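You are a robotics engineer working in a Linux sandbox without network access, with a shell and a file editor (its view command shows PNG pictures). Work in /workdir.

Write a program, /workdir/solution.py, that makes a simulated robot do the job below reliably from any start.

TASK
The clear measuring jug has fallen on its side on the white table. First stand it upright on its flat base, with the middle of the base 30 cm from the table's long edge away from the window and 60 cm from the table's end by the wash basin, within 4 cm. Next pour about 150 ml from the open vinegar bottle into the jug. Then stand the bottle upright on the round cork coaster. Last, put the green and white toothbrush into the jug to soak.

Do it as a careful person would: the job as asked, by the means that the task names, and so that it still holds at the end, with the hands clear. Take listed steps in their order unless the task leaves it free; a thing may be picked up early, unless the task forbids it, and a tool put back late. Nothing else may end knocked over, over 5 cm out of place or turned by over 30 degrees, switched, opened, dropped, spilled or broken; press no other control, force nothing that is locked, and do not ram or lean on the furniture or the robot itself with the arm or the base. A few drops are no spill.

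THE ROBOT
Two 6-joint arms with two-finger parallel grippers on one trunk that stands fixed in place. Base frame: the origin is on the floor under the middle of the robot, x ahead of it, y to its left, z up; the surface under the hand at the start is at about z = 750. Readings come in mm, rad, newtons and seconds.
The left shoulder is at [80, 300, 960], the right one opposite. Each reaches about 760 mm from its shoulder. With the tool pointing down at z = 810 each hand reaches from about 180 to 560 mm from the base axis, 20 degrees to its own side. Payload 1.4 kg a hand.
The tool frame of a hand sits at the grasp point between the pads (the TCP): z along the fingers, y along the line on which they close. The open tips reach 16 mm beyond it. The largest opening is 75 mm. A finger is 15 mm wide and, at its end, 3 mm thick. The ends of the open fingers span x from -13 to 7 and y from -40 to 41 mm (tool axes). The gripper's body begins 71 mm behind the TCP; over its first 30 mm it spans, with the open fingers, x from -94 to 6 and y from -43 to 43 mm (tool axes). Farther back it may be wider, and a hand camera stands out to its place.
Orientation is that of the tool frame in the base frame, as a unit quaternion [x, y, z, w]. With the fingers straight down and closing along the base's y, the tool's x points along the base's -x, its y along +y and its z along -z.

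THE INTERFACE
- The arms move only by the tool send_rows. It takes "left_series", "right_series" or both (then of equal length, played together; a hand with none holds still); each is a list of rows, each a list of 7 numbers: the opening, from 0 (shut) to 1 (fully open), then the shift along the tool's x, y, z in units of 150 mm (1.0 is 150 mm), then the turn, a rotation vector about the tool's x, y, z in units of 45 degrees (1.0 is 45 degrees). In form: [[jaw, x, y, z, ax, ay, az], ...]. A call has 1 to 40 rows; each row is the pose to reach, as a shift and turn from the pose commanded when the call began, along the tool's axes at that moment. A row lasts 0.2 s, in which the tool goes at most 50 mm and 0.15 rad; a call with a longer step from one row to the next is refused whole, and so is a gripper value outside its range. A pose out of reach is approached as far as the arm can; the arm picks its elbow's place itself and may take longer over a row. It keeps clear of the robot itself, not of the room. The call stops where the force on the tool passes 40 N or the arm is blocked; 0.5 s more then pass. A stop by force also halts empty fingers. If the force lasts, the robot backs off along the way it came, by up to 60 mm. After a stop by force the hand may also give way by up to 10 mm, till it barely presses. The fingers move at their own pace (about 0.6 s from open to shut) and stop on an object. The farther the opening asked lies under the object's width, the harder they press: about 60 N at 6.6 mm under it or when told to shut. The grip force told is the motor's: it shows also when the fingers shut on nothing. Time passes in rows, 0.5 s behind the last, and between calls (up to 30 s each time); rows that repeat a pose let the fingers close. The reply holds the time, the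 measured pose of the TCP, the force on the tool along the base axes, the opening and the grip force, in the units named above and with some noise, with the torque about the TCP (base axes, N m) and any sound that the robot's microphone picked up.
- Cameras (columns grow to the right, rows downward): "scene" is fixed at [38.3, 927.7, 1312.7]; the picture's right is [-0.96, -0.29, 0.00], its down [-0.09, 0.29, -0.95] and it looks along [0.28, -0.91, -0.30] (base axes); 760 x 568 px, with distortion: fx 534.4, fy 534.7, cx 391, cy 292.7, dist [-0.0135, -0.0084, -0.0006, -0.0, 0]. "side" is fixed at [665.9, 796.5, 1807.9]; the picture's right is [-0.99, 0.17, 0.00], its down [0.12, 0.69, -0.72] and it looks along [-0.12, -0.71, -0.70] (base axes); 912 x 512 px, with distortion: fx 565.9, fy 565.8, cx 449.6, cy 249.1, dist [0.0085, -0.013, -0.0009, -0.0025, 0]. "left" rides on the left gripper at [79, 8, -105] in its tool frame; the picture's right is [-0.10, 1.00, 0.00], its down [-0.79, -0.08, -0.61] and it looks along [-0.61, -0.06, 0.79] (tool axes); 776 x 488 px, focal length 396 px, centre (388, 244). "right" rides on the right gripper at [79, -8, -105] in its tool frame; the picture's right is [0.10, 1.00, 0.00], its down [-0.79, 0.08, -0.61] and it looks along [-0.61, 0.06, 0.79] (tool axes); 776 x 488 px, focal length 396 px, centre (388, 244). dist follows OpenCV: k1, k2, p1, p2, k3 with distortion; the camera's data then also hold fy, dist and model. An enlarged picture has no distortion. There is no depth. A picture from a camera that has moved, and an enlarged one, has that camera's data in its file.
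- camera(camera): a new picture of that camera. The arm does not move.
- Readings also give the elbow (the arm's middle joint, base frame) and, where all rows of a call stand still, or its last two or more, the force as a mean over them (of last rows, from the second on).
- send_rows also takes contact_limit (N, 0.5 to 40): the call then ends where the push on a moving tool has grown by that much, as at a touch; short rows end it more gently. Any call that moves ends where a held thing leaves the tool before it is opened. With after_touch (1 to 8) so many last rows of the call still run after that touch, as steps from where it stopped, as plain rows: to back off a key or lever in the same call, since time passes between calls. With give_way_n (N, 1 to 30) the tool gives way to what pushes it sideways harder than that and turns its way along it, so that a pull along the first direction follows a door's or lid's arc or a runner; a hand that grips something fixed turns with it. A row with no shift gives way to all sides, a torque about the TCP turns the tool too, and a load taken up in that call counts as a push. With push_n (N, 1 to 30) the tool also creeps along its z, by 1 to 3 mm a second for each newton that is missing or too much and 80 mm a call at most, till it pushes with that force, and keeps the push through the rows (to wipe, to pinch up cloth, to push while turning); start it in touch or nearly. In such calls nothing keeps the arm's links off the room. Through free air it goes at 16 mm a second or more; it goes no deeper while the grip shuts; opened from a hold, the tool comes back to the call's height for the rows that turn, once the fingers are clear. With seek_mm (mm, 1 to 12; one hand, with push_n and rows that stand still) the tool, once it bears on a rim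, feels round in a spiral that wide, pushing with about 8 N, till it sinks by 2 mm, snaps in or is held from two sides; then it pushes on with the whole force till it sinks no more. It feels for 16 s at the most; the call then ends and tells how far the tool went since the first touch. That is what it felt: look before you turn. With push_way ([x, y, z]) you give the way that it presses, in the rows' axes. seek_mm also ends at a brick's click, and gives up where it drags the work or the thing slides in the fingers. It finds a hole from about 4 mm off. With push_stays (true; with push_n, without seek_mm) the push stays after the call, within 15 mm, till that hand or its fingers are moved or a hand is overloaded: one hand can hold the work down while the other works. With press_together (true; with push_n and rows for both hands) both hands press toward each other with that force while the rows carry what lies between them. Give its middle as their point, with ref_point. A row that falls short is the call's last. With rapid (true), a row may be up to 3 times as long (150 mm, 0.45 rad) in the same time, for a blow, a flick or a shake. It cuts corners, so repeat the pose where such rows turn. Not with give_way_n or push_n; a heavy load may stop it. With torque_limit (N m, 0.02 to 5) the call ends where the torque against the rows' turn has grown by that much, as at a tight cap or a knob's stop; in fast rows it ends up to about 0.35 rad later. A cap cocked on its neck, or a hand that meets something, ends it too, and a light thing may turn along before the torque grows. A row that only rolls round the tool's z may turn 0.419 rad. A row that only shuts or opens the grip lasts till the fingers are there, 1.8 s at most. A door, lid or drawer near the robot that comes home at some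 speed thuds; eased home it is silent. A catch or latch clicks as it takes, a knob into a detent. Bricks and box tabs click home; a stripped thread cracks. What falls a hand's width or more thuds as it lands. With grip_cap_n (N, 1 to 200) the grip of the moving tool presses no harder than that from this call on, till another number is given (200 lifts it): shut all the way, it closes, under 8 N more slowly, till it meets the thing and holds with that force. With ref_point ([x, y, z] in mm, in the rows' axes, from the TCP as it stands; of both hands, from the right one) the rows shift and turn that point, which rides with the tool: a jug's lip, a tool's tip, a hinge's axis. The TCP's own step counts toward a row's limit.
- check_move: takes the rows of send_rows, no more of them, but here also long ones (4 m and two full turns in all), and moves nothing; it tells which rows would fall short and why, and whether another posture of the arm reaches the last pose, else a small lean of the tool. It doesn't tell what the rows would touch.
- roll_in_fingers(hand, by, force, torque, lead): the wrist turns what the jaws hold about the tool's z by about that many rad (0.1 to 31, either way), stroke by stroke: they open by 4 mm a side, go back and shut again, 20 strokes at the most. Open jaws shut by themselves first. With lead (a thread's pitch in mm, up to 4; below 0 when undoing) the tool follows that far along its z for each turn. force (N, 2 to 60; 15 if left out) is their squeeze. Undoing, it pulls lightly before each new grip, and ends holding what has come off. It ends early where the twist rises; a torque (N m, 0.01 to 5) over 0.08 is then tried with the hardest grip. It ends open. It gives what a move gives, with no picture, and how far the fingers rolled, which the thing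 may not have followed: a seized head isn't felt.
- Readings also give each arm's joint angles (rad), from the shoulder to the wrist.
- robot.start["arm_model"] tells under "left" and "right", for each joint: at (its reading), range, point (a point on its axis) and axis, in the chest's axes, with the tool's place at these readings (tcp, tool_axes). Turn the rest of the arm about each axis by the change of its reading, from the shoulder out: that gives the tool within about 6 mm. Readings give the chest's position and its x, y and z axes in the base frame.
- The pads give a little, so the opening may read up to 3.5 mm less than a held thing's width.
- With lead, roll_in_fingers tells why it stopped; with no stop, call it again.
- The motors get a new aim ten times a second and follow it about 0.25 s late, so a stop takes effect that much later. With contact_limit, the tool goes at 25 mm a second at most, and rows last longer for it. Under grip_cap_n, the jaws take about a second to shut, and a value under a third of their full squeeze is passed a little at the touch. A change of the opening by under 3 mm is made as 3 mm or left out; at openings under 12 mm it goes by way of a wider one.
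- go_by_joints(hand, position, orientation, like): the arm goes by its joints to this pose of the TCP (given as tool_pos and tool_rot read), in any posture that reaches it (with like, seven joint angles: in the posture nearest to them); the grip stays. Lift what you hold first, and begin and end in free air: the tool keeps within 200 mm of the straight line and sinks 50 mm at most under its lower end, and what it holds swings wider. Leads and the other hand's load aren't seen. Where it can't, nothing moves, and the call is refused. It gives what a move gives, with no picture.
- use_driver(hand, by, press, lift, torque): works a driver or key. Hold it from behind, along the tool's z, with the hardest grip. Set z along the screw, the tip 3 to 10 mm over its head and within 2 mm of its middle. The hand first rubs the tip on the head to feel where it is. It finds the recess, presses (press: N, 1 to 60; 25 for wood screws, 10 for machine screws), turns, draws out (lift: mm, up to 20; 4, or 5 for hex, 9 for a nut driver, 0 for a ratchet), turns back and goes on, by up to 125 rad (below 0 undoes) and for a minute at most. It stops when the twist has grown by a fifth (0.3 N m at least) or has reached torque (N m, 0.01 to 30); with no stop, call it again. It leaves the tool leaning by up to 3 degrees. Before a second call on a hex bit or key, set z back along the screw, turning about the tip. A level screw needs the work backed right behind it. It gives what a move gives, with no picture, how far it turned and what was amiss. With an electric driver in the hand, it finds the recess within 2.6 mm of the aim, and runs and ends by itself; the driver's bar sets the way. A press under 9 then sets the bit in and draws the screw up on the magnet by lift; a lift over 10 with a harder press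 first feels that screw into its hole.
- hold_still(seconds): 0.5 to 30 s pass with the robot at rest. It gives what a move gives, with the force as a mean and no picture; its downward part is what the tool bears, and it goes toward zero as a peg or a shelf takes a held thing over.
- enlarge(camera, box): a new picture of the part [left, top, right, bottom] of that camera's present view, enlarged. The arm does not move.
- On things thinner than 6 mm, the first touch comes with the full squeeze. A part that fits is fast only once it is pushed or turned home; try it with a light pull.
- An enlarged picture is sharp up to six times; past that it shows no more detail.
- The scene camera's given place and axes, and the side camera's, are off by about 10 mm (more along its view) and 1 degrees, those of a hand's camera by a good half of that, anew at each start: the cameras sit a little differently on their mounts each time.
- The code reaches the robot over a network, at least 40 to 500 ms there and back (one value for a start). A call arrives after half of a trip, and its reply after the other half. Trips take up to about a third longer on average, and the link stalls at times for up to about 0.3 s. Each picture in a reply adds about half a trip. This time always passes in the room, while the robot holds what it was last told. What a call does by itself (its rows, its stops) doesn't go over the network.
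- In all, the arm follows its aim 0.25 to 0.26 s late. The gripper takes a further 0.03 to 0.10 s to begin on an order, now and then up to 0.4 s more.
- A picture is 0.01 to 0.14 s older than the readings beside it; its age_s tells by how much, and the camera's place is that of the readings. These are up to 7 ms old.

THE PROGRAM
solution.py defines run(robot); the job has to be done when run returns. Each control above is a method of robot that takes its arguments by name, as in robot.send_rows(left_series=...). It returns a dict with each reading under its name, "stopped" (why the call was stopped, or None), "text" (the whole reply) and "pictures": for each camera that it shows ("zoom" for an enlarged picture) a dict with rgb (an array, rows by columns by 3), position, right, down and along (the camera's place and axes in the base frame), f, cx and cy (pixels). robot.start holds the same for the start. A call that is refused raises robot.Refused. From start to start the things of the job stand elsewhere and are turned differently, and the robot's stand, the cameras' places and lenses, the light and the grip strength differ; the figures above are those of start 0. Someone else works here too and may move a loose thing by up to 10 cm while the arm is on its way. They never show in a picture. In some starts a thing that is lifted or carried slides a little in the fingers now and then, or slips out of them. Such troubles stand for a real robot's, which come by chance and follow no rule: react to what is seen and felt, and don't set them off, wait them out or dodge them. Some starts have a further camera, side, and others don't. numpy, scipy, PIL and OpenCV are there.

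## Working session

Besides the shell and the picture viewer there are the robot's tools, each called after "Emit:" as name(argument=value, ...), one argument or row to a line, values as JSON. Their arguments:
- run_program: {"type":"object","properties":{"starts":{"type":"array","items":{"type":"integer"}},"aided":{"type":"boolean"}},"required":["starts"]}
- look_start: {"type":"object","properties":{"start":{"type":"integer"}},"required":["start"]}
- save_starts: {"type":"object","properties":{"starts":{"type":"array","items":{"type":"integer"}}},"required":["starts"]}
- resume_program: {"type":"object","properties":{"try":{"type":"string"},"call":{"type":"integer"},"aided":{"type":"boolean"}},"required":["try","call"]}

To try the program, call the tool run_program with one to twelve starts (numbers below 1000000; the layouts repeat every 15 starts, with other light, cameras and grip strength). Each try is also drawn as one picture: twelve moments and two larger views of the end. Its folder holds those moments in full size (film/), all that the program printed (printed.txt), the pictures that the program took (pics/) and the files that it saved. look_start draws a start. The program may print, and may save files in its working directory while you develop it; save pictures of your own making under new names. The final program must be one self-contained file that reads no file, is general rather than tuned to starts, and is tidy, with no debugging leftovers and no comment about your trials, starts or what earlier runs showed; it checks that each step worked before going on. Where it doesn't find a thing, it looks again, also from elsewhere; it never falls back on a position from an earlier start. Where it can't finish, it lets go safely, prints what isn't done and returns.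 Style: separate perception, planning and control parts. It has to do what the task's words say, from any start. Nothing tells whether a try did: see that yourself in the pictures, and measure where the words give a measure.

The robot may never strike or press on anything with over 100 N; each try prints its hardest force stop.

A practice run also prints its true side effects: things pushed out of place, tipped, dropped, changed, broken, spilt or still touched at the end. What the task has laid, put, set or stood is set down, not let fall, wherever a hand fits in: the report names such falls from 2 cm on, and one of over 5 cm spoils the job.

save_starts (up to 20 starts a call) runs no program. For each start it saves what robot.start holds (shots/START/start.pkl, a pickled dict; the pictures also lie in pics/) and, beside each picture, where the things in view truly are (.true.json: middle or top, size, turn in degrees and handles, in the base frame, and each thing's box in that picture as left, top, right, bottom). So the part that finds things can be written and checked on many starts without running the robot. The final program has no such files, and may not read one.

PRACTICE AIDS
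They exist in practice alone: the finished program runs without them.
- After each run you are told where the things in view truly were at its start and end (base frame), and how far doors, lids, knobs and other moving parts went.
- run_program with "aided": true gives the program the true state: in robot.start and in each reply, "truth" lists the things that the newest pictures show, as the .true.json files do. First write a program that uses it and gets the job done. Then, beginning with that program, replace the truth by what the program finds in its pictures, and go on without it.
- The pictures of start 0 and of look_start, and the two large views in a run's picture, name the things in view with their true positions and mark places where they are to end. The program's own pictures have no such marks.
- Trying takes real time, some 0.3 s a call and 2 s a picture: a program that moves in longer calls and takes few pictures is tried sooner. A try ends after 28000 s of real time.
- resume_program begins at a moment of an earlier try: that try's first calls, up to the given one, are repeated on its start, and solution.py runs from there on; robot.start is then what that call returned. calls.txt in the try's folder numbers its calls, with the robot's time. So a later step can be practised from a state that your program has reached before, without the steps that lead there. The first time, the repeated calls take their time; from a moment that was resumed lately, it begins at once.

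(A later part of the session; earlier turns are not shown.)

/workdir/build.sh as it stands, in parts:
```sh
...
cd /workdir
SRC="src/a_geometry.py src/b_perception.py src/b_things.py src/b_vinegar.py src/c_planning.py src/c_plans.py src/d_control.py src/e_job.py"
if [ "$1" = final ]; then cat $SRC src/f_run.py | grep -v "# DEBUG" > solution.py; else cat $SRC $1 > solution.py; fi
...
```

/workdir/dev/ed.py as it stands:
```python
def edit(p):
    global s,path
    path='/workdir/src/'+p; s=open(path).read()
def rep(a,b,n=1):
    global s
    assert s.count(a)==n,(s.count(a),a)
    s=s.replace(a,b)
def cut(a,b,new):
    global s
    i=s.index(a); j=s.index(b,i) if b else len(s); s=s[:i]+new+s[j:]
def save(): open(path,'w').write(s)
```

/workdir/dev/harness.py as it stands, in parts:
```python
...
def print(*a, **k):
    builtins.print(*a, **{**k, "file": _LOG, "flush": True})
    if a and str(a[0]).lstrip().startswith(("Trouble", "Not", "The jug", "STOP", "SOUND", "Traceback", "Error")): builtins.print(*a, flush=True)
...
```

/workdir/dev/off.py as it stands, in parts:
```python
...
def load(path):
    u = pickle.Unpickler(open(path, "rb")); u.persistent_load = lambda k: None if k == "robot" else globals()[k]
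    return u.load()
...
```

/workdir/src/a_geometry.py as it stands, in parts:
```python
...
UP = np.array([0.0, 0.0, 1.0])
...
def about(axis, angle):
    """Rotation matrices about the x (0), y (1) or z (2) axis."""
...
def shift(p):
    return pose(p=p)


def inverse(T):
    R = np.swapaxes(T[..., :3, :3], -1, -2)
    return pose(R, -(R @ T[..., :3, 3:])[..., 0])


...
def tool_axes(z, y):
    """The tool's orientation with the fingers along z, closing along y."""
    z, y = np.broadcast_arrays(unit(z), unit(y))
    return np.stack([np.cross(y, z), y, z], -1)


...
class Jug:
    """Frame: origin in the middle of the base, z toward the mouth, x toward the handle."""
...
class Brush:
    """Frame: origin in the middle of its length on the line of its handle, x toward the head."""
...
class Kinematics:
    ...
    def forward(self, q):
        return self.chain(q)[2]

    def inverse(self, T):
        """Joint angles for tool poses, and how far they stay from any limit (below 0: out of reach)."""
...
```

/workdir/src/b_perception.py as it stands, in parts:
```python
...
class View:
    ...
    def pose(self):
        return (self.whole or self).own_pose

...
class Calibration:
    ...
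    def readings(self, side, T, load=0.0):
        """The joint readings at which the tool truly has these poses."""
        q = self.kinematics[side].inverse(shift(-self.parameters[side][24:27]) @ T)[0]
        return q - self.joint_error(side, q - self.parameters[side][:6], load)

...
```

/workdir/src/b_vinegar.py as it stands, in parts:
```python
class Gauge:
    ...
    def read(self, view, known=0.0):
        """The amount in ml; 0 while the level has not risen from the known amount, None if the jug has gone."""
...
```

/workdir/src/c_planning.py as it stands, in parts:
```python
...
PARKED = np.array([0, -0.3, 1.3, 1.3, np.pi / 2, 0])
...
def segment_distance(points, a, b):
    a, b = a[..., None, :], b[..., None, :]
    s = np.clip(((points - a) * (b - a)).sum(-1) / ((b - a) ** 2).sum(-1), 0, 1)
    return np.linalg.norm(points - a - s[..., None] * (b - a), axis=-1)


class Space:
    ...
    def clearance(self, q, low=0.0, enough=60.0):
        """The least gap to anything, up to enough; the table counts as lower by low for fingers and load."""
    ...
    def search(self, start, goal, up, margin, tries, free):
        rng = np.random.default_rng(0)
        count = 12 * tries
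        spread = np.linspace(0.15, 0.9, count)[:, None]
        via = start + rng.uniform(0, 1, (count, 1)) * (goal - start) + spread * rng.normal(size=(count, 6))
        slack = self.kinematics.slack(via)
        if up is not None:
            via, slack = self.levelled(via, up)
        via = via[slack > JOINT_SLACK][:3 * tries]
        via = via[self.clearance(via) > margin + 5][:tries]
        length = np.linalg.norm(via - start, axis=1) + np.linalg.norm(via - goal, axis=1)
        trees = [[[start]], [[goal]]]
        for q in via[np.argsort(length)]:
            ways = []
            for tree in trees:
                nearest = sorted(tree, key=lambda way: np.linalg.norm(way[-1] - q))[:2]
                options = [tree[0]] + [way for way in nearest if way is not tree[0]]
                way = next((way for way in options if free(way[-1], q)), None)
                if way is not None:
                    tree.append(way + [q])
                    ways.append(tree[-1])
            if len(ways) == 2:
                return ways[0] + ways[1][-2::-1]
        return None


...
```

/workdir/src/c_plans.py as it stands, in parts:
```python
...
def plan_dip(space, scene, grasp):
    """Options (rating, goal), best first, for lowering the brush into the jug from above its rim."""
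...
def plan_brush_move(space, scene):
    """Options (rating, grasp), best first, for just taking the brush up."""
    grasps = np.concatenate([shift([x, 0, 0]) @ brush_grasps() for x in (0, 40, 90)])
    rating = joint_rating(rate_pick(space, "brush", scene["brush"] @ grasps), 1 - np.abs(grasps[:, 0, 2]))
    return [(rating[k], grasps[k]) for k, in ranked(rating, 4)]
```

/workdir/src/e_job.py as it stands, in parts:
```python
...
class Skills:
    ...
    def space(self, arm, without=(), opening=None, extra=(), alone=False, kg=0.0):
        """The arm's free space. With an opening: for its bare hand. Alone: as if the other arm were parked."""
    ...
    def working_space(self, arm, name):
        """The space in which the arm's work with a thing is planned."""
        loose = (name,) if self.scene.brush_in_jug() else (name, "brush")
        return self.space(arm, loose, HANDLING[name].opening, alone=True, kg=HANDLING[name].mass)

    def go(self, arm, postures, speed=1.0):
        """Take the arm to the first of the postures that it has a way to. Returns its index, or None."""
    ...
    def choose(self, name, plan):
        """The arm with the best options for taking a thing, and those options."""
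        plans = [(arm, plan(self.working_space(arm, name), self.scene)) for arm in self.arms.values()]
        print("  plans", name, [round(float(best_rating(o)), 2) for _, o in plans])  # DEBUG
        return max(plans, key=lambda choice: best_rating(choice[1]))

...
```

View /workdir/runs/039_start110/film.png

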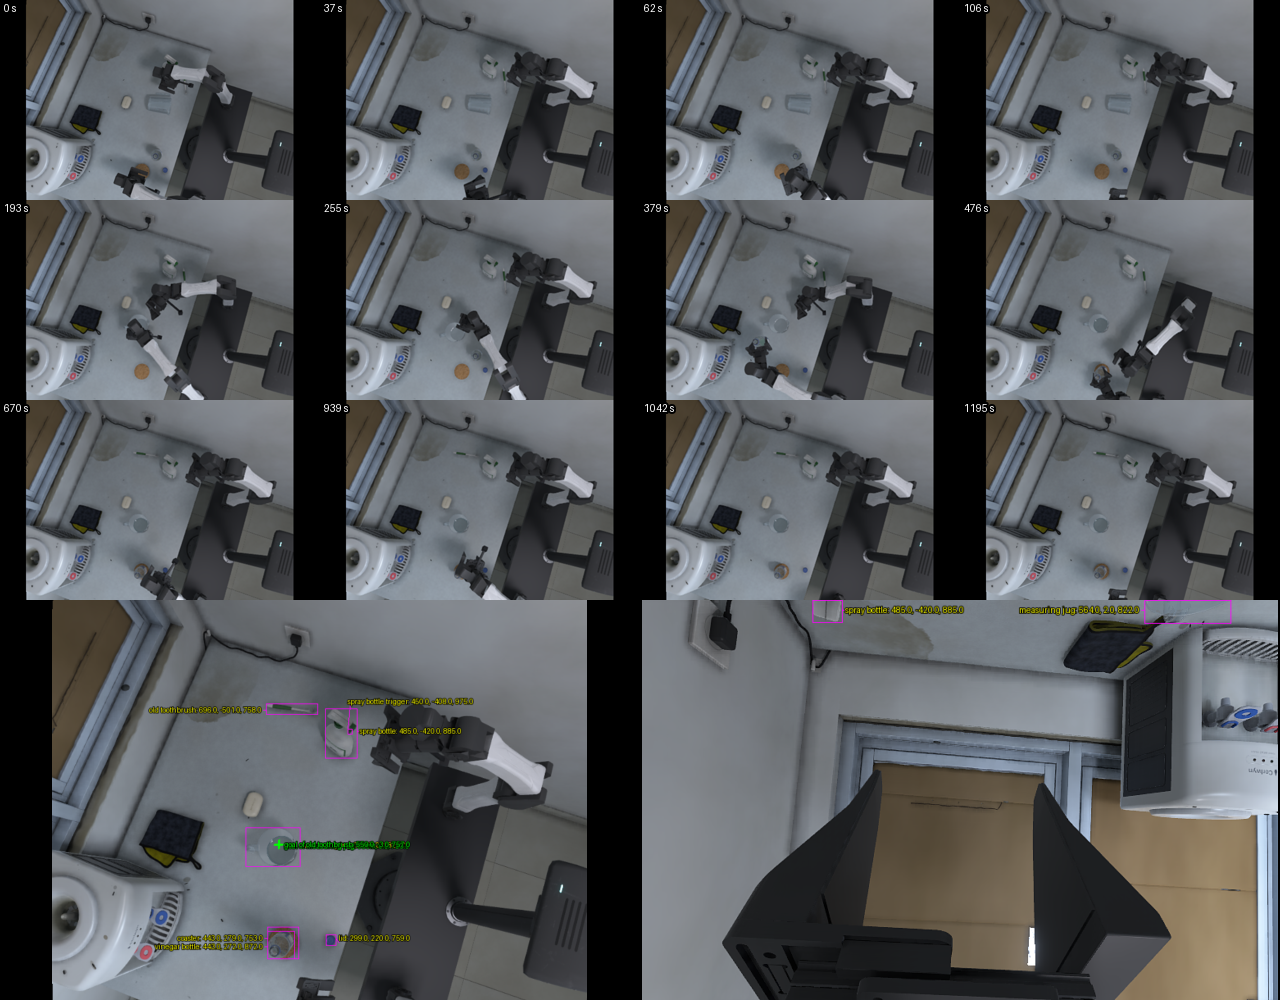

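```bash
cd /workdir; cat > dev/m2.py <<'E'
import sys, cv2, numpy as np
ims=[]
for a in sys.argv[1:]:
    run,n=a.split(':')
    im=cv2.imread(f'runs/{run}/pics/{n}.png')
    im=cv2.convertScaleAbs(im,alpha=min(2.0,150/max(1,np.median(im))))
    im=cv2.resize(im[0:400,238:538],(360,480)); cv2.putText(im,run[-3:]+' '+n,(5,20),0,0.6,(0,255,255),2); ims.append(im)
while len(ims)%4: ims.append(np.zeros_like(ims[0]))
cv2.imwrite('view/a.png',np.vstack([np.hstack(ims[i:i+4]) for i in range(0,len(ims),4)]))
E
python3 dev/m2.py 039_start110:278_right 039_start111:224_right 039_start112:361_right 039_start113:267_right 039_start114:339_left 032_start100:396_left 032_start100:354_left 032_start101:255_left
```

```text
(no output)
```

View /workdir/view/a.png

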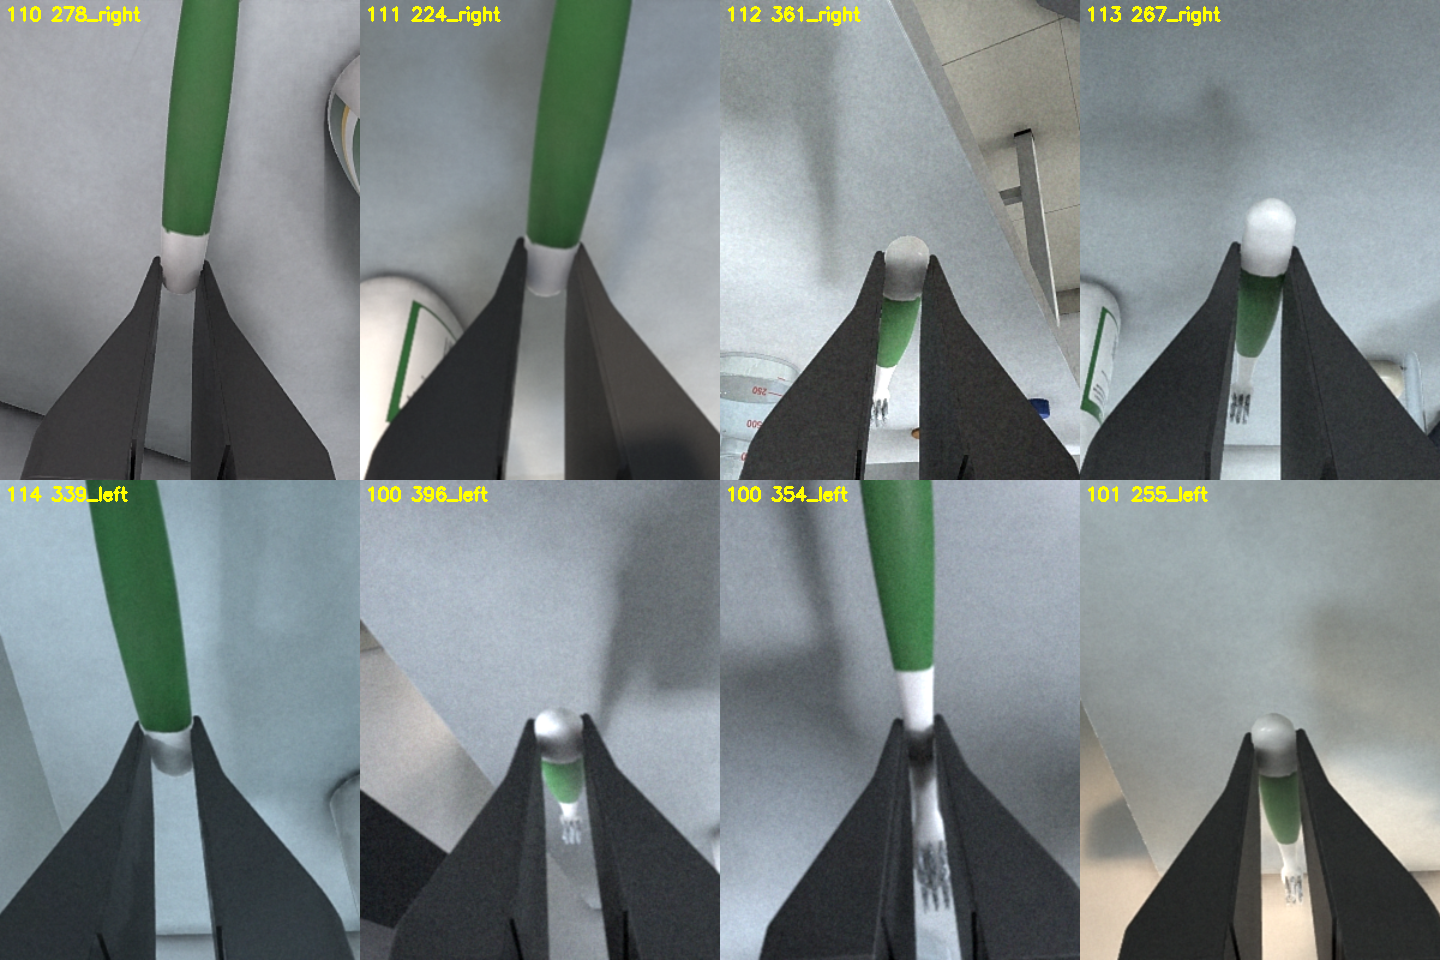

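```bash
cd /workdir; cp -r src dev/src_bak8; cat dev/harness.py; cat dev/k5.py; ls runs/0{29,30,31,36}*/cp_*.pkl | tr '\n' ' ' | cut -c1-3000; sed -n 258,272p src/e_job.py
```

```text
# ---- development harness ----
import pickle, os, resource, time, traceback
import builtins
_LOG = open("log.txt", "w")
def print(*a, **k):
    builtins.print(*a, **{**k, "file": _LOG, "flush": True})
    if a and str(a[0]).lstrip().startswith(("Trouble", "Not", "The jug", "STOP", "SOUND", "Traceback", "Error")): builtins.print(*a, flush=True)
class _Counting:
    def __init__(s, robot, n=0): s.r, s.n, s.start, s.Refused, s.t = robot, n, robot.start, robot.Refused, 0
    def __getattr__(s, k):
        f = getattr(s.r, k)
        def call(**kw):
            out = f(**kw); s.n += 1; s.t = out.get("time_s", s.t)
            if out.get("sound"): print("  SOUND", s.n, out["sound"])
            if out.get("truth"): _TRUTH[s.n] = out["truth"]
            return out
        return call
class _P(pickle.Pickler):
    def persistent_id(s, o):
        if isinstance(o, type) and globals().get(o.__name__) is o and o.__module__ == Job.__module__: return o.__name__
        if isinstance(o, _Counting): return "robot"
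def _load(path, robot=None):
    u = pickle.Unpickler(open(path, "rb")); u.persistent_load = lambda k: robot if k == "robot" else globals()[k]
    return u.load()
def _save(o, path):
    with open(path, "wb") as f: _P(f).dump(o)
def _checkpoint(job, name):
    r = job.eyes.robot; _save((job, r.n), f"cp_{r.n}.pkl")
    print(f"== {name}: call {r.n}, t {r.t:.0f}, cpu {time.process_time():.0f}, mem {resource.getrusage(0).ru_maxrss >> 10}", flush=True)
_SENDS, _TRUTH = [], {}
def _patch():
    send, mask = Arm.send, Eyes.mask
    def logged(s, commands, **kw):
        q0, c0 = s.reading, s.kinematics.inverse(s.command)[0]; out = send(s, commands, **kw)
        _SENDS.append((s.robot.n, s.side, s.load, q0, c0, s.kinematics.inverse(commands)[0], s.reading, out, s.reply[s.side + "_contact_force"], s.reply[s.side + "_moment"], s.opening)); return out
    Arm.send = logged
    def masked(s, view):
        mask(s, view); os.makedirs("views", exist_ok=True)
        _save((view, dict(s.scene.poses), {k: (a.pose, a.held, a.holds) for k, a in s.arms.items()}), f"views/{s.robot.n:04d}.pkl")
    Eyes.mask = masked
    def wrap(name):
        f = getattr(Job, name)
        def g(s, *a, **k):
            _checkpoint(s, name)
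            if name in _STOP: raise SystemExit
            return f(s, *a, **k)
        setattr(Job, name, g)
    for name in ("stand_jug", "pour", "put_bottle", "soak_brush", "finish"): wrap(name)
_STOP = []
def _start(robot, path=None):
    _patch(); r = _Counting(robot)
    if path is None: return Job(r)
    job, r.n = _load(path, r)
    return job
def _run(job):
    try:
        job.work(); job.finish()
    except SystemExit: pass
    except Exception: print("Traceback", traceback.format_exc()[-900:])
    finally: _save(_SENDS, "sends.pkl"); _save(_TRUTH, "truth.pkl")
exec(open('/workdir/dev/off.py').read())
for run in sorted(glob.glob('runs/0[23]*/log.txt')):
    if not any(a in run for a in sys.argv[1:]): continue
    for line in open(run):
        if not line.startswith('== ') or not any(k in line for k in ('pour','stand_jug','soak')): continue
        n=int(line.split('call ')[1].split(',')[0]); job,_=load(run[:-7]+f'cp_{n}.pkl'); sc=job.scene
        if any(a.holds for a in job.arms.values()): continue
        name,plan={'pour':('bottle',functools.partial(plan_bottle,needs=(plan_pour,plan_coaster))),'stan':('jug',plan_jug),'soak':('brush',plan_brush)}[line[3:7]]
        t=time.process_time(); sys.stdout=open('/dev/null','w'); arm,o=job.choose(name,plan); sys.stdout=sys.__stdout__
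        if not o: print(run[5:-8],name,'none'); continue
        T=sc[name]@o[0][1]; h=hand_spheres(arm.side,60); tree=cKDTree(np.vstack(sc.clouds(without=(name,'coaster','brush'))))
        g=[(tree.query(apply(X,h[:,:3]))[0]-h[:,3]).min() for X in backed(T,(85,0))]
        print(run[5:-8],name,arm.side,'%.2f'%o[0][0],'head %.0f dip %.0f'%(np.degrees(np.arctan2(T[1,2],T[0,2])),np.degrees(np.arcsin(-T[2,2]))),'up' if T[2,0]>0 else 'dn','gaps',np.round(g),'%.0fs'%(time.process_time()-t),flush=True)
runs/029_start31/cp_141.pkl runs/029_start31/cp_175.pkl runs/029_start31/cp_193.pkl runs/029_start31/cp_238.pkl runs/029_start31/cp_56.pkl runs/029_start31/cp_92.pkl runs/029_start32/cp_148.pkl runs/029_start32/cp_184.pkl runs/029_start32/cp_249.pkl runs/029_start32/cp_283.pkl runs/029_start32/cp_329.pkl runs/029_start32/cp_56.pkl runs/029_start32/cp_93.pkl runs/029_start33/cp_141.pkl runs/029_start33/cp_171.pkl runs/029_start33/cp_188.pkl runs/029_start33/cp_235.pkl runs/029_start33/cp_56.pkl runs/029_start33/cp_94.pkl runs/029_start38/cp_149.pkl runs/029_start38/cp_185.pkl runs/029_start38/cp_234.pkl runs/029_start38/cp_56.pkl runs/029_start38/cp_93.pkl runs/029_start44/cp_148.pkl runs/029_start44/cp_181.pkl runs/029_start44/cp_227.pkl runs/029_start44/cp_56.pkl runs/029_start44/cp_97.pkl runs/030_start34/cp_153.pkl runs/030_start34/cp_187.pkl runs/030_start34/cp_232.pkl runs/030_start34/cp_56.pkl runs/030_start34/cp_99.pkl runs/030_start35/cp_147.pkl runs/030_start35/cp_181.pkl runs/030_start35/cp_224.pkl runs/030_start35/cp_56.pkl runs/030_start35/cp_94.pkl runs/030_start36/cp_104.pkl runs/030_start36/cp_120.pkl runs/030_start36/cp_56.pkl runs/030_start36/cp_72.pkl runs/030_start36/cp_88.pkl runs/030_start37/cp_148.pkl runs/030_start37/cp_178.pkl runs/030_start37/cp_195.pkl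 runs/030_start37/cp_244.pkl runs/030_start37/cp_56.pkl runs/030_start37/cp_98.pkl runs/030_start47/cp_144.pkl runs/030_start47/cp_178.pkl runs/030_start47/cp_222.pkl runs/030_start47/cp_56.pkl runs/030_start47/cp_94.pkl runs/031_start36/cp_149.pkl runs/031_start36/cp_179.pkl runs/031_start36/cp_224.pkl runs/031_start36/cp_56.pkl runs/031_start36/cp_95.pkl runs/031_start39/cp_153.pkl runs/031_start39/cp_190.pkl runs/031_start39/cp_245.pkl runs/031_start39/cp_280.pkl runs/031_start39/cp_326.pkl runs/031_start39/cp_56.pkl runs/031_start39/cp_97.pkl runs/031_start40/cp_146.pkl runs/031_start40/cp_180.pkl runs/031_start40/cp_224.pkl runs/031_start40/cp_269.pkl runs/031_start40/cp_56.pkl runs/031_start40/cp_92.pkl runs/031_start41/cp_153.pkl runs/031_start41/cp_178.pkl runs/031_start41/cp_224.pkl runs/031_start41/cp_269.pkl runs/031_start41/cp_56.pkl runs/031_start41/cp_95.pkl runs/031_start42/cp_149.pkl runs/031_start42/cp_183.pkl runs/031_start42/cp_226.pkl runs/031_start42/cp_56.pkl runs/031_start42/cp_92.pkl runs/036_start104/cp_147.pkl runs/036_start104/cp_180.pkl runs/036_start104/cp_227.pkl runs/036_start104/cp_56.pkl runs/036_start104/cp_94.pkl runs/036_start45/cp_146.pkl runs/036_start45/cp_181.pkl runs/036_start45/cp_224.pkl runs/036_start45/cp_56.pkl runs/036_start45/cp_92.pkl runs/036_start46/cp_148.pkl runs/036_start46/cp_182.pkl runs/036_start46/cp_226.pkl runs/036_start46/cp_56.pkl runs/036_start46/cp_94.pkl runs/036_start48/cp_107.pkl runs/036_start48/cp_126.pkl runs/036_start48/cp_168.pkl runs/036_start48/cp_186.pkl runs/036_start48/cp_273.pkl runs/036_start48/cp_56.pkl runs/036_start48/cp_89.pkl runs/036_start49/cp_149.pkl runs/036_start49/cp_186.pkl runs/036_s
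        goal = options[self.reach(arm, [raised(goal @ inverse(arm.held), [50])[0] for _, goal in options], 0.6)][1]
        arm.move_to(raised(goal @ inverse(arm.held), [35])[0], within=6.0)
        views = self.watch_held(arm, goal, [apply(self.scene[onto], circle(50, 0, 12))] if onto else [])
        self.check_hold(arm, views)
        if onto:
            self.recheck(onto, views)
            goal[:2, 3] = (goal[:2, 3] + self.scene[onto][:2, 3]) / 2       # one flat view is no surer than the rest
        arm.move_to(raised(goal @ inverse(arm.held), [10])[0], speed=0.3, within=3.0)
        arm.slide(raised(goal @ inverse(arm.held), [-3])[0], speed=0.08)
        print("  down", np.round((arm.pose @ arm.held - goal)[:3, 3], 1), np.degrees(tilt_of(arm.pose @ arm.held)).round(1))  # DEBUG
        self.leave(arm, goal)
        self.scene.doubt(onto)

    def leave(self, arm, T):
        """Let go and draw the hand away; the thing then has to be seen again to count as there."""
```

```bash
cd /workdir; cat > dev/n1.py <<'E'
exec(open('/workdir/dev/off.py').read())
import io,contextlib
def cps(word,runs):
    for run in sorted(glob.glob('runs/0[23]*/log.txt')):
        if not any(a in run for a in runs): continue
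        for line in open(run):
            if line.startswith('== '+word):
                n=int(line.split('call ')[1].split(',')[0]); job,_=load(run[:-7]+f'cp_{n}.pkl')
                if not any(a.holds for a in job.arms.values()):
                    job.failures=collections.defaultdict(list)
                    yield run[5:-8],job
if __name__=='__main__':
  for name,job in cps('soak',['029','030','031','036']):
    sc=job.scene; out=[]
    for X in (-84,-72,-62,-52):
        def brush_grasps():
            grasps = []
            for x, way, slant in itertools.product((X,), (1, -1), np.radians([-15, 0, 12, 24, 36])):
                R = about(1, -slant) @ tool_axes(-UP, [0, way, 0])
                lowest = (np.array([[-9, 0, 13], [0, 0, 16], [7, 0, 16]]) @ R[2]).min()
                grasps.append(pose(R, np.array([x, 0, 0]) - R[:, 2] * (lowest + Brush.AXIS_Z - 1.5) / R[2, 2]))
            return np.array(grasps)
        with contextlib.redirect_stdout(io.StringIO()): arm,o=job.choose('brush',plan_brush)
        out.append('%s %.2f s%+.0f%s'%(arm.side[0],o[0][0],np.degrees(np.arcsin(o[0][1][0,2])),'+' if o[0][1][1,1]>0 else '-') if o else 'none')
    print(name,int(name.split('start')[1])%15,np.round(sc['brush'][:2,3]),round(np.degrees(np.arctan2(*sc['brush'][1::-1,0]))),' | '.join(out),flush=True)
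E
time python3 dev/n1.py
```

```text
029_start31 1 [ 397. -235.] -99 r 1.30 s-15- | r 1.30 s-15- | r 1.30 s-15- | r 1.30 s+0-
029_start31 1 [ 324. -267.] -83 r 1.30 s+0- | r 1.30 s+0- | r 1.30 s+0- | r 1.30 s+0-
029_start32 2 [ 281. -208.] -63 r 0.93 s-15- | r 1.23 s-15- | r 1.30 s-15- | r 1.12 s+0-
029_start33 3 [ 380. -178.] 5 r 0.22 s+12+ | r 0.26 s+12+ | r 0.37 s+24+ | l 0.66 s+24-
029_start33 3 [ 387. -127.] 1 l 0.89 s+12+ | l 0.37 s+12+ | l 0.58 s+24+ | r 0.20 s+24+
029_start38 8 [ 406. -228.] -10 r 0.57 s+24+ | r 0.65 s+24+ | r 0.68 s+24+ | r 0.11 s+36+
029_start44 14 [303.   7.] -125 r 1.01 s-15- | r 1.03 s-15- | r 1.06 s-15- | r 0.63 s+0-
030_start34 4 [ 260. -191.] 79 r 1.04 s+0- | r 1.06 s+0- | r 1.04 s+24- | r 0.98 s+24-
030_start35 5 [ 353. -407.] 113 r 0.60 s+0- | r 0.46 s+0- | r 0.39 s+0- | r 0.45 s+12-
030_start37 7 [ 308. -277.] 62 r 1.30 s+24+ | r 1.30 s+0- | r 1.30 s+12- | r 1.30 s+12-
030_start37 7 [ 369. -243.] 71 r 1.30 s+24+ | r 1.30 s+12- | r 1.30 s+12- | r 1.30 s+12-
030_start47 2 [ 280. -207.] -63 r 0.91 s-15- | r 1.21 s-15- | r 1.30 s-15- | r 1.10 s+0-
031_start36 6 [ 312. -117.] 143 r 1.18 s-15- | r 1.22 s-15- | r 1.25 s-15- | r 1.14 s+0-
031_start39 9 [306. -88.] 97 r 0.87 s+0- | l 0.89 s-15- | l 1.30 s-15- | r 0.94 s+12-
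031_start40 10 [264. -58.] 42 none | none | none | none
031_start40 10 [266. -56.] -99 l 1.30 s+24+ | r 1.30 s+0- | r 1.30 s+0- | r 1.30 s+0-
031_start41 11 [ 436. -251.] -97 r 1.30 s+0- | r 1.30 s+0- | r 1.30 s+0- | r 1.29 s+0-
031_start42 12 [ 281. -379.] 82 r 1.30 s+0- | r 1.30 s+0- | r 1.30 s+0- | r 1.30 s+0-
036_start104 14 [302.   7.] -125 r 1.03 s-15- | r 1.05 s-15- | r 1.08 s-15- | r 0.65 s+0-
036_start45 0 [ 291. -127.] 54 l 0.20 s-15- | l 0.62 s-15- | l 0.93 s-15- | l 0.26 s-15-
036_start46 1 [ 397. -234.] -99 r 1.30 s-15- | r 1.30 s-15- | r 1.30 s-15- | r 1.29 s+0-
036_start49 4 [ 262. -190.] 79 r 1.08 s+0- | r 1.12 s+24- | r 1.07 s+24- | r 1.01 s+24-
real	1m18.246s
user	1m15.685s
sys	0m1.808s
```

```bash
cd /workdir; cat > /tmp/e1.py <<'E'
exec(open('/workdir/dev/ed.py').read())
edit('c_plans.py')
rep('''def brush_grasps():
    """Grips across the handle near its end, the fingers slanted toward the head."""
    grasps = []
    for x, way, slant in itertools.product((-84, -72), (1, -1), np.radians([-15, 0, 12, 24, 36])):
''','''def brush_grasps(places=(-62,), slants=(-15, -7, 0, 12, 24, 36)):
    """Grips across the handle, as far from its end as the jug's depth allows, the fingers slanted toward the head."""
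    grasps = []
    for x, way, slant in itertools.product(places, (1, -1), np.radians(slants)):
''')
rep('''    grasps = np.concatenate([shift([x, 0, 0]) @ brush_grasps() for x in (0, 40, 90)])
''','''    grasps = brush_grasps((-62, -38, -14, 10), np.arange(-45, 46, 15))
''')
save()
E
python3 /tmp/e1.py
cat > dev/n2.py <<'E'
exec(open('/workdir/dev/n1.py').read().split("if __name__")[0])
class Fake:
    def __init__(s,arm): s.arm=arm
def setq(job,arm,T):
    arm.reading=job.calibration.readings(arm.side,T[None],np.array([arm.load]))[0]
for name,job in cps('soak',['029','030','031','036']):
    sc=job.scene
    with contextlib.redirect_stdout(io.StringIO()): arm,o=job.choose('brush',plan_brush)
    if not o: continue
    other=job.other(arm); setq(job,other,other.kinematics.forward(PARKED))
    grasp=o[0][1]; setq(job,arm,shift(80*UP)@sc['brush']@grasp); arm.holds,arm.held,arm.grip,arm.opening='brush',inverse(grasp),0,11
    options=plan_dip(job.working_space(arm,'brush'),sc,grasp); over=shift((Jug.HEIGHT+25)*UP)
    paths=[]; arm.travel=lambda p,s:paths.append(p)
    t=time.process_time(); k=job.go(arm,arm.kinematics.inverse(np.array([over@g@grasp for _,g in options]))[0]); t=time.process_time()-t
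    P=(arm.kinematics.forward(paths[0])@arm.held)[:,:3,3]; i=np.linspace(0,len(P)-1,7).astype(int)
    off=segment_distance(P*[1,1,0],P[0]*[1,1,0],P[-1]*[1,1,0])
    print(name,int(name.split('start')[1])%15,arm.side[0],'%.2f'%o[0][0],'k',k,'n',len(P),'off %.0f'%off.max(),'top %.0f'%(P[:,2].max()-750),'x %.0f..%.0f'%(P[:,0].min(),P[:,0].max()),'%.1fs'%t,' '.join('%.0f,%.0f,%.0f'%tuple(p-[0,0,750]) for p in P[i]),flush=True)
E
time python3 dev/n2.py
```

```text
029_start31 1 r 1.30 k 0 n 33 off 62 top 293 x 397..579 0.6s 397,-235,85 446,-204,108 492,-171,143 540,-128,202 570,-92,265 578,-55,287 568,14,268
029_start31 1 r 1.30 k 0 n 38 off 65 top 290 x 324..568 0.6s 324,-267,85 388,-235,110 448,-197,148 502,-155,199 546,-111,265 563,-63,284 568,14,268
029_start32 2 r 1.30 k 0 n 35 off 58 top 270 x 281..499 0.5s 281,-208,84 317,-149,102 359,-77,138 393,-11,191 412,36,246 444,57,270 499,62,268
029_start33 3 r 0.37 k 0 n 62 off 24 top 276 x 380..435 0.5s 380,-178,86 420,-99,154 432,-57,188 434,-13,225 424,26,261 426,41,272 433,51,276
029_start33 3 l 0.58 k 0 n 74 off 11 top 276 x 387..442 0.6s 387,-127,85 395,-119,129 399,-107,173 400,-91,215 399,-69,255 417,-28,266 442,27,276
029_start38 8 r 0.68 k 0 n 63 off 28 top 276 x 406..497 0.4s 406,-228,85 449,-185,145 474,-140,210 485,-102,259 493,-78,264 497,-53,269 495,-25,276
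029_start44 14 r 1.06 k 0 n 30 off 73 top 278 x 303..506 0.9s 303,7,85 325,40,104 354,76,142 381,101,193 404,114,252 439,105,275 506,69,268
030_start34 4 r 1.04 k 0 n 60 off 127 top 276 x 260..532 1.3s 260,-191,85 276,-170,99 299,-141,117 327,-97,156 464,-73,222 529,-16,275 502,93,273
030_start35 5 r 0.39 k 0 n 63 off 61 top 521 x 297..555 5.4s 353,-407,85 299,-416,133 338,-445,209 381,-390,391 359,-326,516 507,-198,428 552,1,268
030_start37 7 r 1.30 k 0 n 50 off 40 top 286 x 308..556 0.7s 308,-277,85 374,-262,136 430,-230,190 479,-186,247 509,-145,283 530,-118,274 556,-80,268
030_start37 7 r 1.30 k 0 n 49 off 113 top 310 x 369..594 0.6s 369,-243,84 424,-253,81 499,-250,116 567,-224,192 592,-170,269 574,-94,305 550,-91,273
030_start47 2 r 1.30 k 0 n 35 off 57 top 270 x 280..497 0.7s 280,-207,84 317,-148,102 358,-77,138 391,-10,191 410,37,246 442,58,270 497,63,268
031_start36 6 r 1.25 k 0 n 37 off 54 top 270 x 312..453 0.6s 312,-117,85 335,-63,120 352,-17,164 366,22,213 374,57,270 410,64,267 453,71,268
031_start39 9 l 1.30 k 0 n 35 off 73 top 284 x 306..555 0.5s 306,-88,85 347,-97,111 397,-95,156 443,-76,213 472,-47,263 510,8,279 555,99,268
031_start40 10 r 1.30 k 0 n 26 off 84 top 276 x 266..508 0.8s 266,-56,85 295,2,104 327,54,139 358,95,187 386,123,245 416,130,275 508,104,268
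031_start41 11 r 1.30 k 0 n 32 off 88 top 299 x 436..600 0.6s 436,-251,85 489,-204,110 536,-150,148 572,-93,202 596,-34,269 592,23,291 552,120,268
031_start42 12 r 1.30 k 0 n 42 off 57 top 290 x 281..503 0.8s 281,-379,85 335,-325,107 381,-264,134 440,-196,172 482,-112,215 502,-13,265 502,37,268
036_start104 14 r 1.08 k 0 n 30 off 73 top 277 x 302..501 0.6s 302,7,84 323,39,104 352,73,142 379,97,193 401,108,252 436,98,275 501,60,268
036_start45 0 l 0.93 k 0 n 42 off 52 top 268 x 291..507 0.6s 291,-127,85 327,-133,131 367,-130,196 395,-115,260 444,-75,262 483,-25,265 507,31,268
036_start46 1 r 1.30 k 0 n 33 off 61 top 293 x 397..572 0.4s 397,-234,84 446,-208,110 490,-178,146 535,-137,204 564,-101,266 572,-63,287 565,9,268
036_start49 4 r 1.07 k 0 n 50 off 60 top 273 x 262..498 0.8s 262,-190,85 300,-153,107 324,-98,134 360,-30,177 408,7,227 481,-0,261 498,100,273
real	0m45.426s
user	0m43.742s
sys	0m1.374s
```

```bash
cd /workdir; cat > /tmp/e2.py <<'E'
exec(open('/workdir/dev/ed.py').read())
edit('c_planning.py')
rep('''        length = np.linalg.norm(via - start, axis=1) + np.linalg.norm(via - goal, axis=1)
''','''        length = np.linalg.norm(via - start, axis=1) + np.linalg.norm(via - goal, axis=1)
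        if len(self.hand) > self.own:       # what is carried stays near the straight way, and is not swung high or wide
            places = self.kinematics.forward(np.vstack([start, goal, via]))[:, :3, 3]
            length += segment_distance(places[2:], *places[:2]) / 40
''')
save()
E
python3 /tmp/e2.py; sed -i "s/cps('soak',\['029','030','031','036'\])/cps('soak',sys.argv[1:])/" dev/n2.py; python3 dev/n2.py 030_start35 030_start34 02{0,1,2,3,4,5,6,7,8}_start20 2>&1 | tail
```

```text
026_start20 5 r 0.50 k 0 n 55 off 84 top 277 x 297..548 4.7s 352,-404,85 319,-441,121 314,-449,181 356,-366,275 464,-292,262 534,-163,262 543,-1,273
030_start34 4 r 1.04 k 0 n 69 off 73 top 276 x 257..505 1.9s 260,-191,85 259,-170,90 303,-123,132 352,-14,218 416,54,256 504,82,274 502,93,273
030_start35 5 r 0.39 k 0 n 63 off 61 top 521 x 297..555 6.6s 353,-407,85 299,-416,133 338,-445,209 381,-390,391 359,-326,516 507,-198,428 552,1,268
```

```bash
cd /workdir; cat > dev/n3.py <<'E'
exec(open('/workdir/dev/n1.py').read().split("if __name__")[0])
def setq(job,arm,T):
    arm.reading=job.calibration.readings(arm.side,T[None],np.array([arm.load]))[0]
for name,job in cps('soak',['030_start35']):
    sc=job.scene
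    with contextlib.redirect_stdout(io.StringIO()): arm,o=job.choose('brush',plan_brush)
    other=job.other(arm); setq(job,other,other.kinematics.forward(PARKED))
    grasp=o[0][1]; setq(job,arm,shift(80*UP)@sc['brush']@grasp); arm.holds,arm.held,arm.grip,arm.opening='brush',inverse(grasp),0,11
    options=plan_dip(job.working_space(arm,'brush'),sc,grasp); over=shift((Jug.HEIGHT+25)*UP)
    sp=job.space(arm); G=arm.kinematics.inverse(np.array([over@g@grasp for _,g in options]))[0]
    print(sc['sprayer'][:3,3],arm.q,sp.clearance(arm.q),arm.pose[:3,3]); print(G,sp.clearance(G))
    print(sp.clearance(np.linspace(arm.q,G[0],20)))
    for d in ([0,1,0],[-.3,1,0],[0,1,.5],[0,0,1]):
        q,s=arm.kinematics.inverse(shift(np.outer(np.arange(0,300,30),d))@arm.pose); print(d,sp.clearance(q),s)
E
python3 dev/n3.py
```

```text
[ 473.07 -436.    750.  ] [-0.55  0.55  1.65  0.94  1.57  0.62] 28.24599105991986 [ 376.72 -464.56  847.12]
[[ 0.43  0.56  1.09  0.42  1.01 -0.28]
 [ 0.66  0.58  1.06  0.44  2.17  0.31]
 [ 0.5   0.47  1.24  0.28  1.39 -0.08]
 [ 0.59  0.48  1.24  0.29  1.79  0.1 ]
 [ 0.35  0.41  1.44  0.05  0.74 -0.39]
 [ 0.75  0.43  1.41  0.08  2.44  0.41]
 [ 0.3   0.6   1.09  0.41  0.54 -0.46]
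 [ 0.45  0.3   1.63 -0.11  1.18 -0.23]] [46.35 46.35 46.41 46.34 45.74 45.82 45.58 45.78]
[ 28.25   6.7  -11.11 -17.41 -27.6  -30.53  -6.28  14.32  34.24  55.78  60.    60.    60.    60.    60.    60.    45.28  25.36  20.81  46.35]
[0, 1, 0] [ 28.25   9.92 -20.06 -39.21 -36.06  -4.88  22.03  49.66  60.    60.  ] [0.6  0.63 0.65 0.67 0.69 0.69 0.7  0.7  0.7  0.69]
[-0.3, 1, 0] [ 28.25  13.6   -9.66 -35.45 -34.51 -18.18  19.19  57.63  60.    60.  ] [0.6  0.64 0.68 0.71 0.73 0.75 0.76 0.76 0.75 0.64]
[0, 1, 0.5] [ 28.25  -1.25 -12.36 -13.23 -10.95  -1.81  24.16  52.33  60.    60.  ] [0.6  0.58 0.55 0.51 0.46 0.41 0.36 0.3  0.24 0.18]
[0, 0, 1] [28.25 22.9  22.95 23.1  31.02 42.5  47.21 45.57 24.25 20.85] [ 0.6   0.5   0.39  0.27  0.16  0.03 -0.11 -0.29 -0.57 -0.61]
```

```bash
cd /workdir; grep -n "def brush_outline" -B12 -A110 src/b_things.py
```

```text
49-def bottle_outline(eye, n):
50-    lines = [front(eye, Bottle.RADIUS, z, n) for z in Bottle.LABEL] + [front(eye, Bottle.RADIUS - 2, 2, n)]
51-    neck = [ring(Bottle.RING_RADIUS, Bottle.RING_Z + z, n) for z in (-2.5, 2.5)]
52-    body = flanks(eye, (Bottle.RADIUS, 10), (Bottle.RADIUS, 128), 2 * n)
53-    shoulder = flanks(eye, (30.3, 145), (17.7, 180), n)
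54-    return lines + neck + [ring(Bottle.LIP_RADIUS, Bottle.HEIGHT, n)] + body + shoulder
55-
56-
57-def coaster_outline(eye, n):
58-    return [ring(Coaster.RADIUS, Coaster.HEIGHT - 1, 6 * n)]
59-
60-
61:def brush_outline(eye, n):
62-    x = np.linspace(-Brush.HALF + 4, Brush.HALF - 4, 3 * n + 1)
63-    line = x[:, None] * [1, 0, 0]
64-    across = unit(np.cross(eye[:, None] - line, [1, 0, 0])) * np.interp(x, Brush.STATIONS, Brush.RADII)[:, None]
65-    return [curve(line + across), curve(line - across)]
66-
67-
68-def edge_support(view, outline, poses, blur_mm=0.0, detail=10):
69-    """For each pose and each point of the outline, how well the picture has an edge along it there."""
70-    relative = inverse(view.pose) @ poses
71-    lines = outline(inverse(relative)[:, :3, 3], detail)
72-    points, ways = (np.concatenate([np.broadcast_to(line[k], (len(poses),) + line[k].shape[-2:]) for line in lines], 1)
73-                    .astype(np.float32) for k in (0, 1))
74-    relative = relative.astype(np.float32)
75-    points, ways = apply(relative, points), ways @ np.swapaxes(relative[:, :3, :3], 1, 2)
76-    u, v = (ways[..., k] * points[..., 2] - points[..., k] * ways[..., 2] for k in (0, 1))
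77-    pixels = view.local(points)
78-    field = lookup(view.edges(blur_mm * view.f / max(np.median(points[:, 0, 2]), 100)), pixels)
79-    return (field[..., 0] * (u * u - v * v) + field[..., 1] * 2 * u * v) / (u * u + v * v + 1e-9), pixels
80-
81-
82-def edge_score(views, outline, poses, blur_mm=0.0, detail=10):
83-    return sum(edge_support(view, outline, poses, blur_mm, detail)[0].mean(1) for view in views)
84-
85-
86-def merit(views, outline, poses, blur_mm=0.0, detail=10, clutter=0.25):
87-    """For each pose, the outline's support beyond what clutter would give its visible part."""
88-    found = [edge_support(view, outline, poses, blur_mm, detail) for view in views]
89-    return sum((support - clutter * lookup(view.mask, pixels)).mean(1) for view, (support, pixels) in zip(views, found))
90-
91-
92-def evidence(views, outline, T):
93-    """For each point of the outline: its support summed over the views, and how many of them see it."""
94-    total = seen = 0.0
95-    for view in views:
96-        support, pixels = edge_support(view, outline, T[None])
97-        total, seen = total + support[0], seen + lookup(view.mask, pixels)[0]
98-    return total, seen
99-
100-
101-def agreement(views, outline, T):
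102-    """The mean support of the outline where it is in view, and how many whole views of it that makes."""
103-    total, seen = evidence(views, outline, T)
104-    return total.mean() / (seen.mean() + 1e-6), seen.mean()
105-
106-
107-def confidence(views, outline, T):
108-    """High only if every line of the outline is supported, and in several views."""
109-    cuts = np.cumsum([points.shape[-2] for points, _ in outline(np.ones((1, 3)), 10)])[:-1]
110-    total, seen = (np.array([part.mean() for part in np.split(values, cuts)]) for values in evidence(views, outline, T))
111-    return np.exp(np.log(np.maximum(total / (seen + 1), 0.02)).mean())
112-
113-
114-def fit_outline(views, outline, *start, **options):
115-    return fit_pose(functools.partial(edge_score, views, outline), *start, **options)
116-
117-
118-def fit_pose(rate, start, spread, pivot, blurs=(4, 3, 2, 1.4, 1, 0.7, 0, 0), axes=np.eye(3), trust=0.004):
119-    """The pose near start that rate(poses, blur) scores highest.
120-
121-    Spread is that of its turn about the pivot and of its shift, along the axes; trust is the start's weight.
122-    """
123-    rng, spread, samples = np.random.default_rng(0), np.asarray(spread, float), 120
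124-    middle = apply(start, [pivot])[0]
125-
126-    def moved(x):
127-        x = x * spread
128-        return pose(turn(x[..., :3] @ axes.T), middle + x[..., 3:] @ axes.T) @ shift(-middle) @ start
129-
130-    mean, shape = np.zeros(6), np.eye(6)
131-    for blur_mm in np.repeat(blurs, 2):
132-        x = mean + rng.normal(size=(samples, 6)) @ np.linalg.cholesky(shape).T
133-        x[0] = mean
134-        score = rate(moved(x), blur_mm)
135-        best = x[np.argsort(-score + trust * abs(score.max()) * (x ** 2).sum(1))[:samples // 8]]
136-        shape = 0.3 * shape + 0.7 * (best - mean).T @ (best - mean) / len(best) + 1e-5 * np.eye(6)
137-        mean = best.mean(0)
138-    return moved(mean)
139-
140-
141-def colour_share(views, name, points):
142-    """In what share of the views that see them the points have that colour; one view alone counts less."""
143-    total = seen = 0.0
144-    for view in views:
145-        pixels = view.project(points)
146-        total, seen = total + lookup(view.colour(name), pixels), seen + lookup(view.mask, pixels).astype(np.float32)
147-    return total / (seen + 0.3)
148-
149-
150-def peaks(score, points, count, apart):
151-    """Indices of the highest scores whose points lie apart."""
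152-    score, points, found = score.ravel().copy(), points.reshape(score.size, -1), []
153-    while len(found) < count and np.isfinite(score.max()):
154-        found.append(int(score.argmax()))
155-        score[np.linalg.norm(points - points[found[-1]], axis=1) < apart] = -np.inf
156-    return found
157-
158-
159-def viewing(views, point, radius):
160-    """The views that show something of a ball round the point."""
161-    probes = point + radius * np.vstack([np.eye(3), -np.eye(3), np.zeros((1, 3))])
162-    return [view for view in views if view.sees(probes).sum() >= 2]
163-
164-
165-def best_fit(views, outline, starts, spread, pivot, least):
166-    """Fit from several starts. The best pose, if its outline is supported well enough."""
167-    fits = []
168-    for start in starts:
169-        useful = viewing(views, apply(start, [pivot])[0], 50)
170-        if useful:
171-            T = fit_outline(useful, outline, start, spread, pivot)
```

```bash
cd /workdir; grep -n "def slide_to_grip" -B32 -A62 src/b_things.py; grep -n "def fit_hold" -A30 src/b_things.py
```

```text
311-    views = viewing(views, apply(body, [pivot])[0], 70)
312-    poses = body @ pose(about(2, np.radians(np.arange(0, 360, 3))))
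313-    height = apply(poses, Jug.HANDLE)[..., 2].min(1) - TABLE_Z
314-    poses = poses[(height > -2) & (height < 45)]        # a lying jug rolls until its handle rests on something
315-    start = poses[edge_score(views, jug_outline, poses, 1.5).argmax()]
316-    spread = [0, 0, 0.03, 1.5, 1.5, 0] if is_upright(body) else [0.015] * 3 + [1.5] * 3
317-    return fit_outline(views, jug_outline, start, spread, pivot, (1.4, 1, 0.7, 0, 0))
318-
319-
320-def find_brush(views, area):
321-    """The lying brush, by its green grip; the head is on the side where the outline goes on."""
322-    grid = area_grid(TABLE_Z + Brush.AXIS_Z, 2.0, area)
323-    share, offsets = colour_share(views, "green", grid), 2.0 * np.moveaxis(np.mgrid[-22:23, -22:23], 0, -1)
324-    yaws, scores = np.radians(np.arange(0, 180, 7.5)), []
325-    for yaw in yaws:
326-        along, across = np.abs(np.moveaxis(offsets @ about(2, yaw)[:2, :2], -1, 0))
327-        inner, outer = (along < 29) & (across < 4.5), (along < 40) & (across > 10) & (across < 16)
328-        scores.append(cv2.filter2D(share, -1, inner / inner.sum() - 1.5 * outer / outer.sum()))
329-    best, yaw = np.max(scores, 0), yaws[np.argmax(scores, 0)]
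330-    starts = [pose(about(2, yaw.ravel()[k] + flip), grid.reshape(-1, 3)[k]) @ shift(-Brush.GRIP)
331-              for k in peaks(best, grid, 2, 60) if best.ravel()[k] > 0.35 for flip in (0, np.pi)]
332-    T = best_fit(views, brush_outline, starts, [0, 0, 0.05, 1.5, 1.5, 1], Brush.GRIP, 0.25)
333-    return slide_to_grip(views, T) if T is not None and head_lead(views, T) > 0.06 else None
334-
335-
336-def head_lead(views, T):
337-    """By how much the lying brush fits the pictures better than it does with its head at the other end."""
338-    start = T @ pose(about(2, np.pi), Brush.GRIP) @ shift(-Brush.GRIP)
339-    other = fit_outline(views, brush_outline, start, [0, 0, 0.03, 1.5, 1.5, 1], Brush.GRIP, FINE_BLURS)
340-    return merit(views, brush_outline, np.array([T, other])) @ [1, -1]
341-
342-
343:def slide_to_grip(views, T, reach=15):
344-    """The brush's pose, slid along its length to where its green grip is seen."""
345-    x = np.arange(-Brush.HALF - reach, reach + 10, 1.0)
346-    share = colour_share(views, "green", apply(T, x[:, None] * [1, 0, 0]))
347-    slides = np.arange(-reach, reach + 0.1, 0.5)
348-    inside = np.abs(x - slides[:, None] - Brush.GRIP[0]) < np.ptp(Brush.GREEN) / 2
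349-    score = inside @ (share - 0.4 * share.max()) - 0.01 * np.abs(slides)
350-    return T @ shift([slides[score.argmax()], 0, 0])
351-
352-
353-def find_dipped_brush(views, jug):
354-    """The brush where it stands on the jug's floor and leans on the rim, by its green grip."""
355-    feet = np.vstack([circle(radius, Jug.FLOOR + 4, count) for radius, count in ((18, 12), (32, 24), (43, 36))])
356-    along = unit(feet[:, None] - circle(Jug.RIM_RADIUS - 8, Jug.HEIGHT, 72))
357-    x = np.linspace(*Brush.GREEN, 8)[:, None] - Brush.HALF
358-    share = colour_share(views, "green", apply(jug, feet[:, None, None] + x * along[..., None, :])).mean(-1)
359-    i, j = np.unravel_index(share.argmax(), share.shape)
360-    if share[i, j] < 0.52:
361-        return None
362-    R = tool_axes(along[i, j], np.cross(along[i, j], [1, 0, 0])) @ about(1, -np.pi / 2)
363-    return jug @ pose(R, feet[i]) @ shift([-Brush.HALF, 0, 0])
364-
365-
366-def find_sprayer(views, area):
367-    """The spray bottle, by its green nozzle, trigger and collar."""
368-    grid, yaws = area_grid(TABLE_Z, 4.0, area), np.radians(np.arange(0, 360, 10))
369-    layers = [blur(colour_share(views, "green", grid + z * UP), 1.0) for _, _, z in Sprayer.GREEN]
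370-    cells = np.moveaxis(np.indices(grid.shape[:2]), 0, -1)
371-    score = np.array([sum(lookup(layer, (cells + offset[:2] / 4.0)[..., ::-1])
372-                          for layer, offset in zip(layers, Sprayer.GREEN @ about(2, yaw).T)) for yaw in yaws])
373-    k, i, j = np.unravel_index(score.argmax(), score.shape)
374-    return pose(about(2, yaws[k]), grid[i, j]) if score.max() > 0.4 * len(layers) else None
375-
376-
200:def fit_hold(views, outline, tool, held, tries):
201-    """A held thing's pose. Besides its last hold, so many slides between the pads are tried, straight and turning."""
202-    def rate(poses, blur_mm=0.0, detail=10):
203-        edges = merit(views, outline, poses, blur_mm, detail, clutter=0.1 if blur_mm else 0.25)
204-        return edges + (0.5 * label_score(views, poses, blur_mm) if outline is bottle_outline else 0)
205-
206-    slides = np.array(list(itertools.product(range(-36, 37, 4), [0], range(-28, 29, 4), range(-36, 37, 6))))
207-    poses = tool @ pose(about(1, slides[:, 3] / (72 if outline is jug_outline else 120)), slides[:, :3]) @ held
208-    turning, not_downward = slides[:, 3] != 0, np.linalg.norm(slides[:, :3], axis=1) + slides[:, :3] @ tool[2, :3]
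209-    doubt = 0.0004 * np.linalg.norm(slides, axis=1) + 0.0015 * not_downward + 0.045 * len(views) * turning
210-    best = [doubt.argmin()]
211-    if tries:
212-        rough = rate(poses, 1.4, 6) - doubt
213-        best += [k for kind in (turning, ~turning) for k in peaks(np.where(kind, rough, -np.inf), slides, tries, 10)]
214-    fits = np.array([fit_pose(rate, poses[k], [0.03, 0.04 if turning[k] else 0.008, 0.03, 3, 3, 3],
215-                              inverse(held)[:3, 3], FINE_BLURS, tool[:3, :3], trust=0.02) for k in best])
216-    return fits[np.argmax(rate(fits) - doubt[best])]
217-
218-
219-def find_table_corner(views):
220-    """Pose of the corner between the near long edge and the left end, x across the table; None if unclear."""
221-    def line(axis, offsets, along):
222-        slopes = np.radians(np.arange(-6, 6.01, 0.2))
223-        grid = np.stack(np.meshgrid(offsets, along, [TABLE_Z], indexing="ij"), -1)[:, :, 0][..., [axis, 1 - axis, 2]]
224-        total, seen = np.zeros((2,) + grid.shape[:2], np.float32)
225-        for view in views:
226-            pixels = view.project(grid)
227-            way = unit(view.project(grid + np.eye(3)[1 - axis]) - pixels)
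228-            field = lookup(view.edges(1.4), pixels)
229-            total += field[..., 0] * (way[..., 0] ** 2 - way[..., 1] ** 2) + field[..., 1] * 2 * way.prod(-1)
230-            seen += lookup(view.mask, pixels)
```

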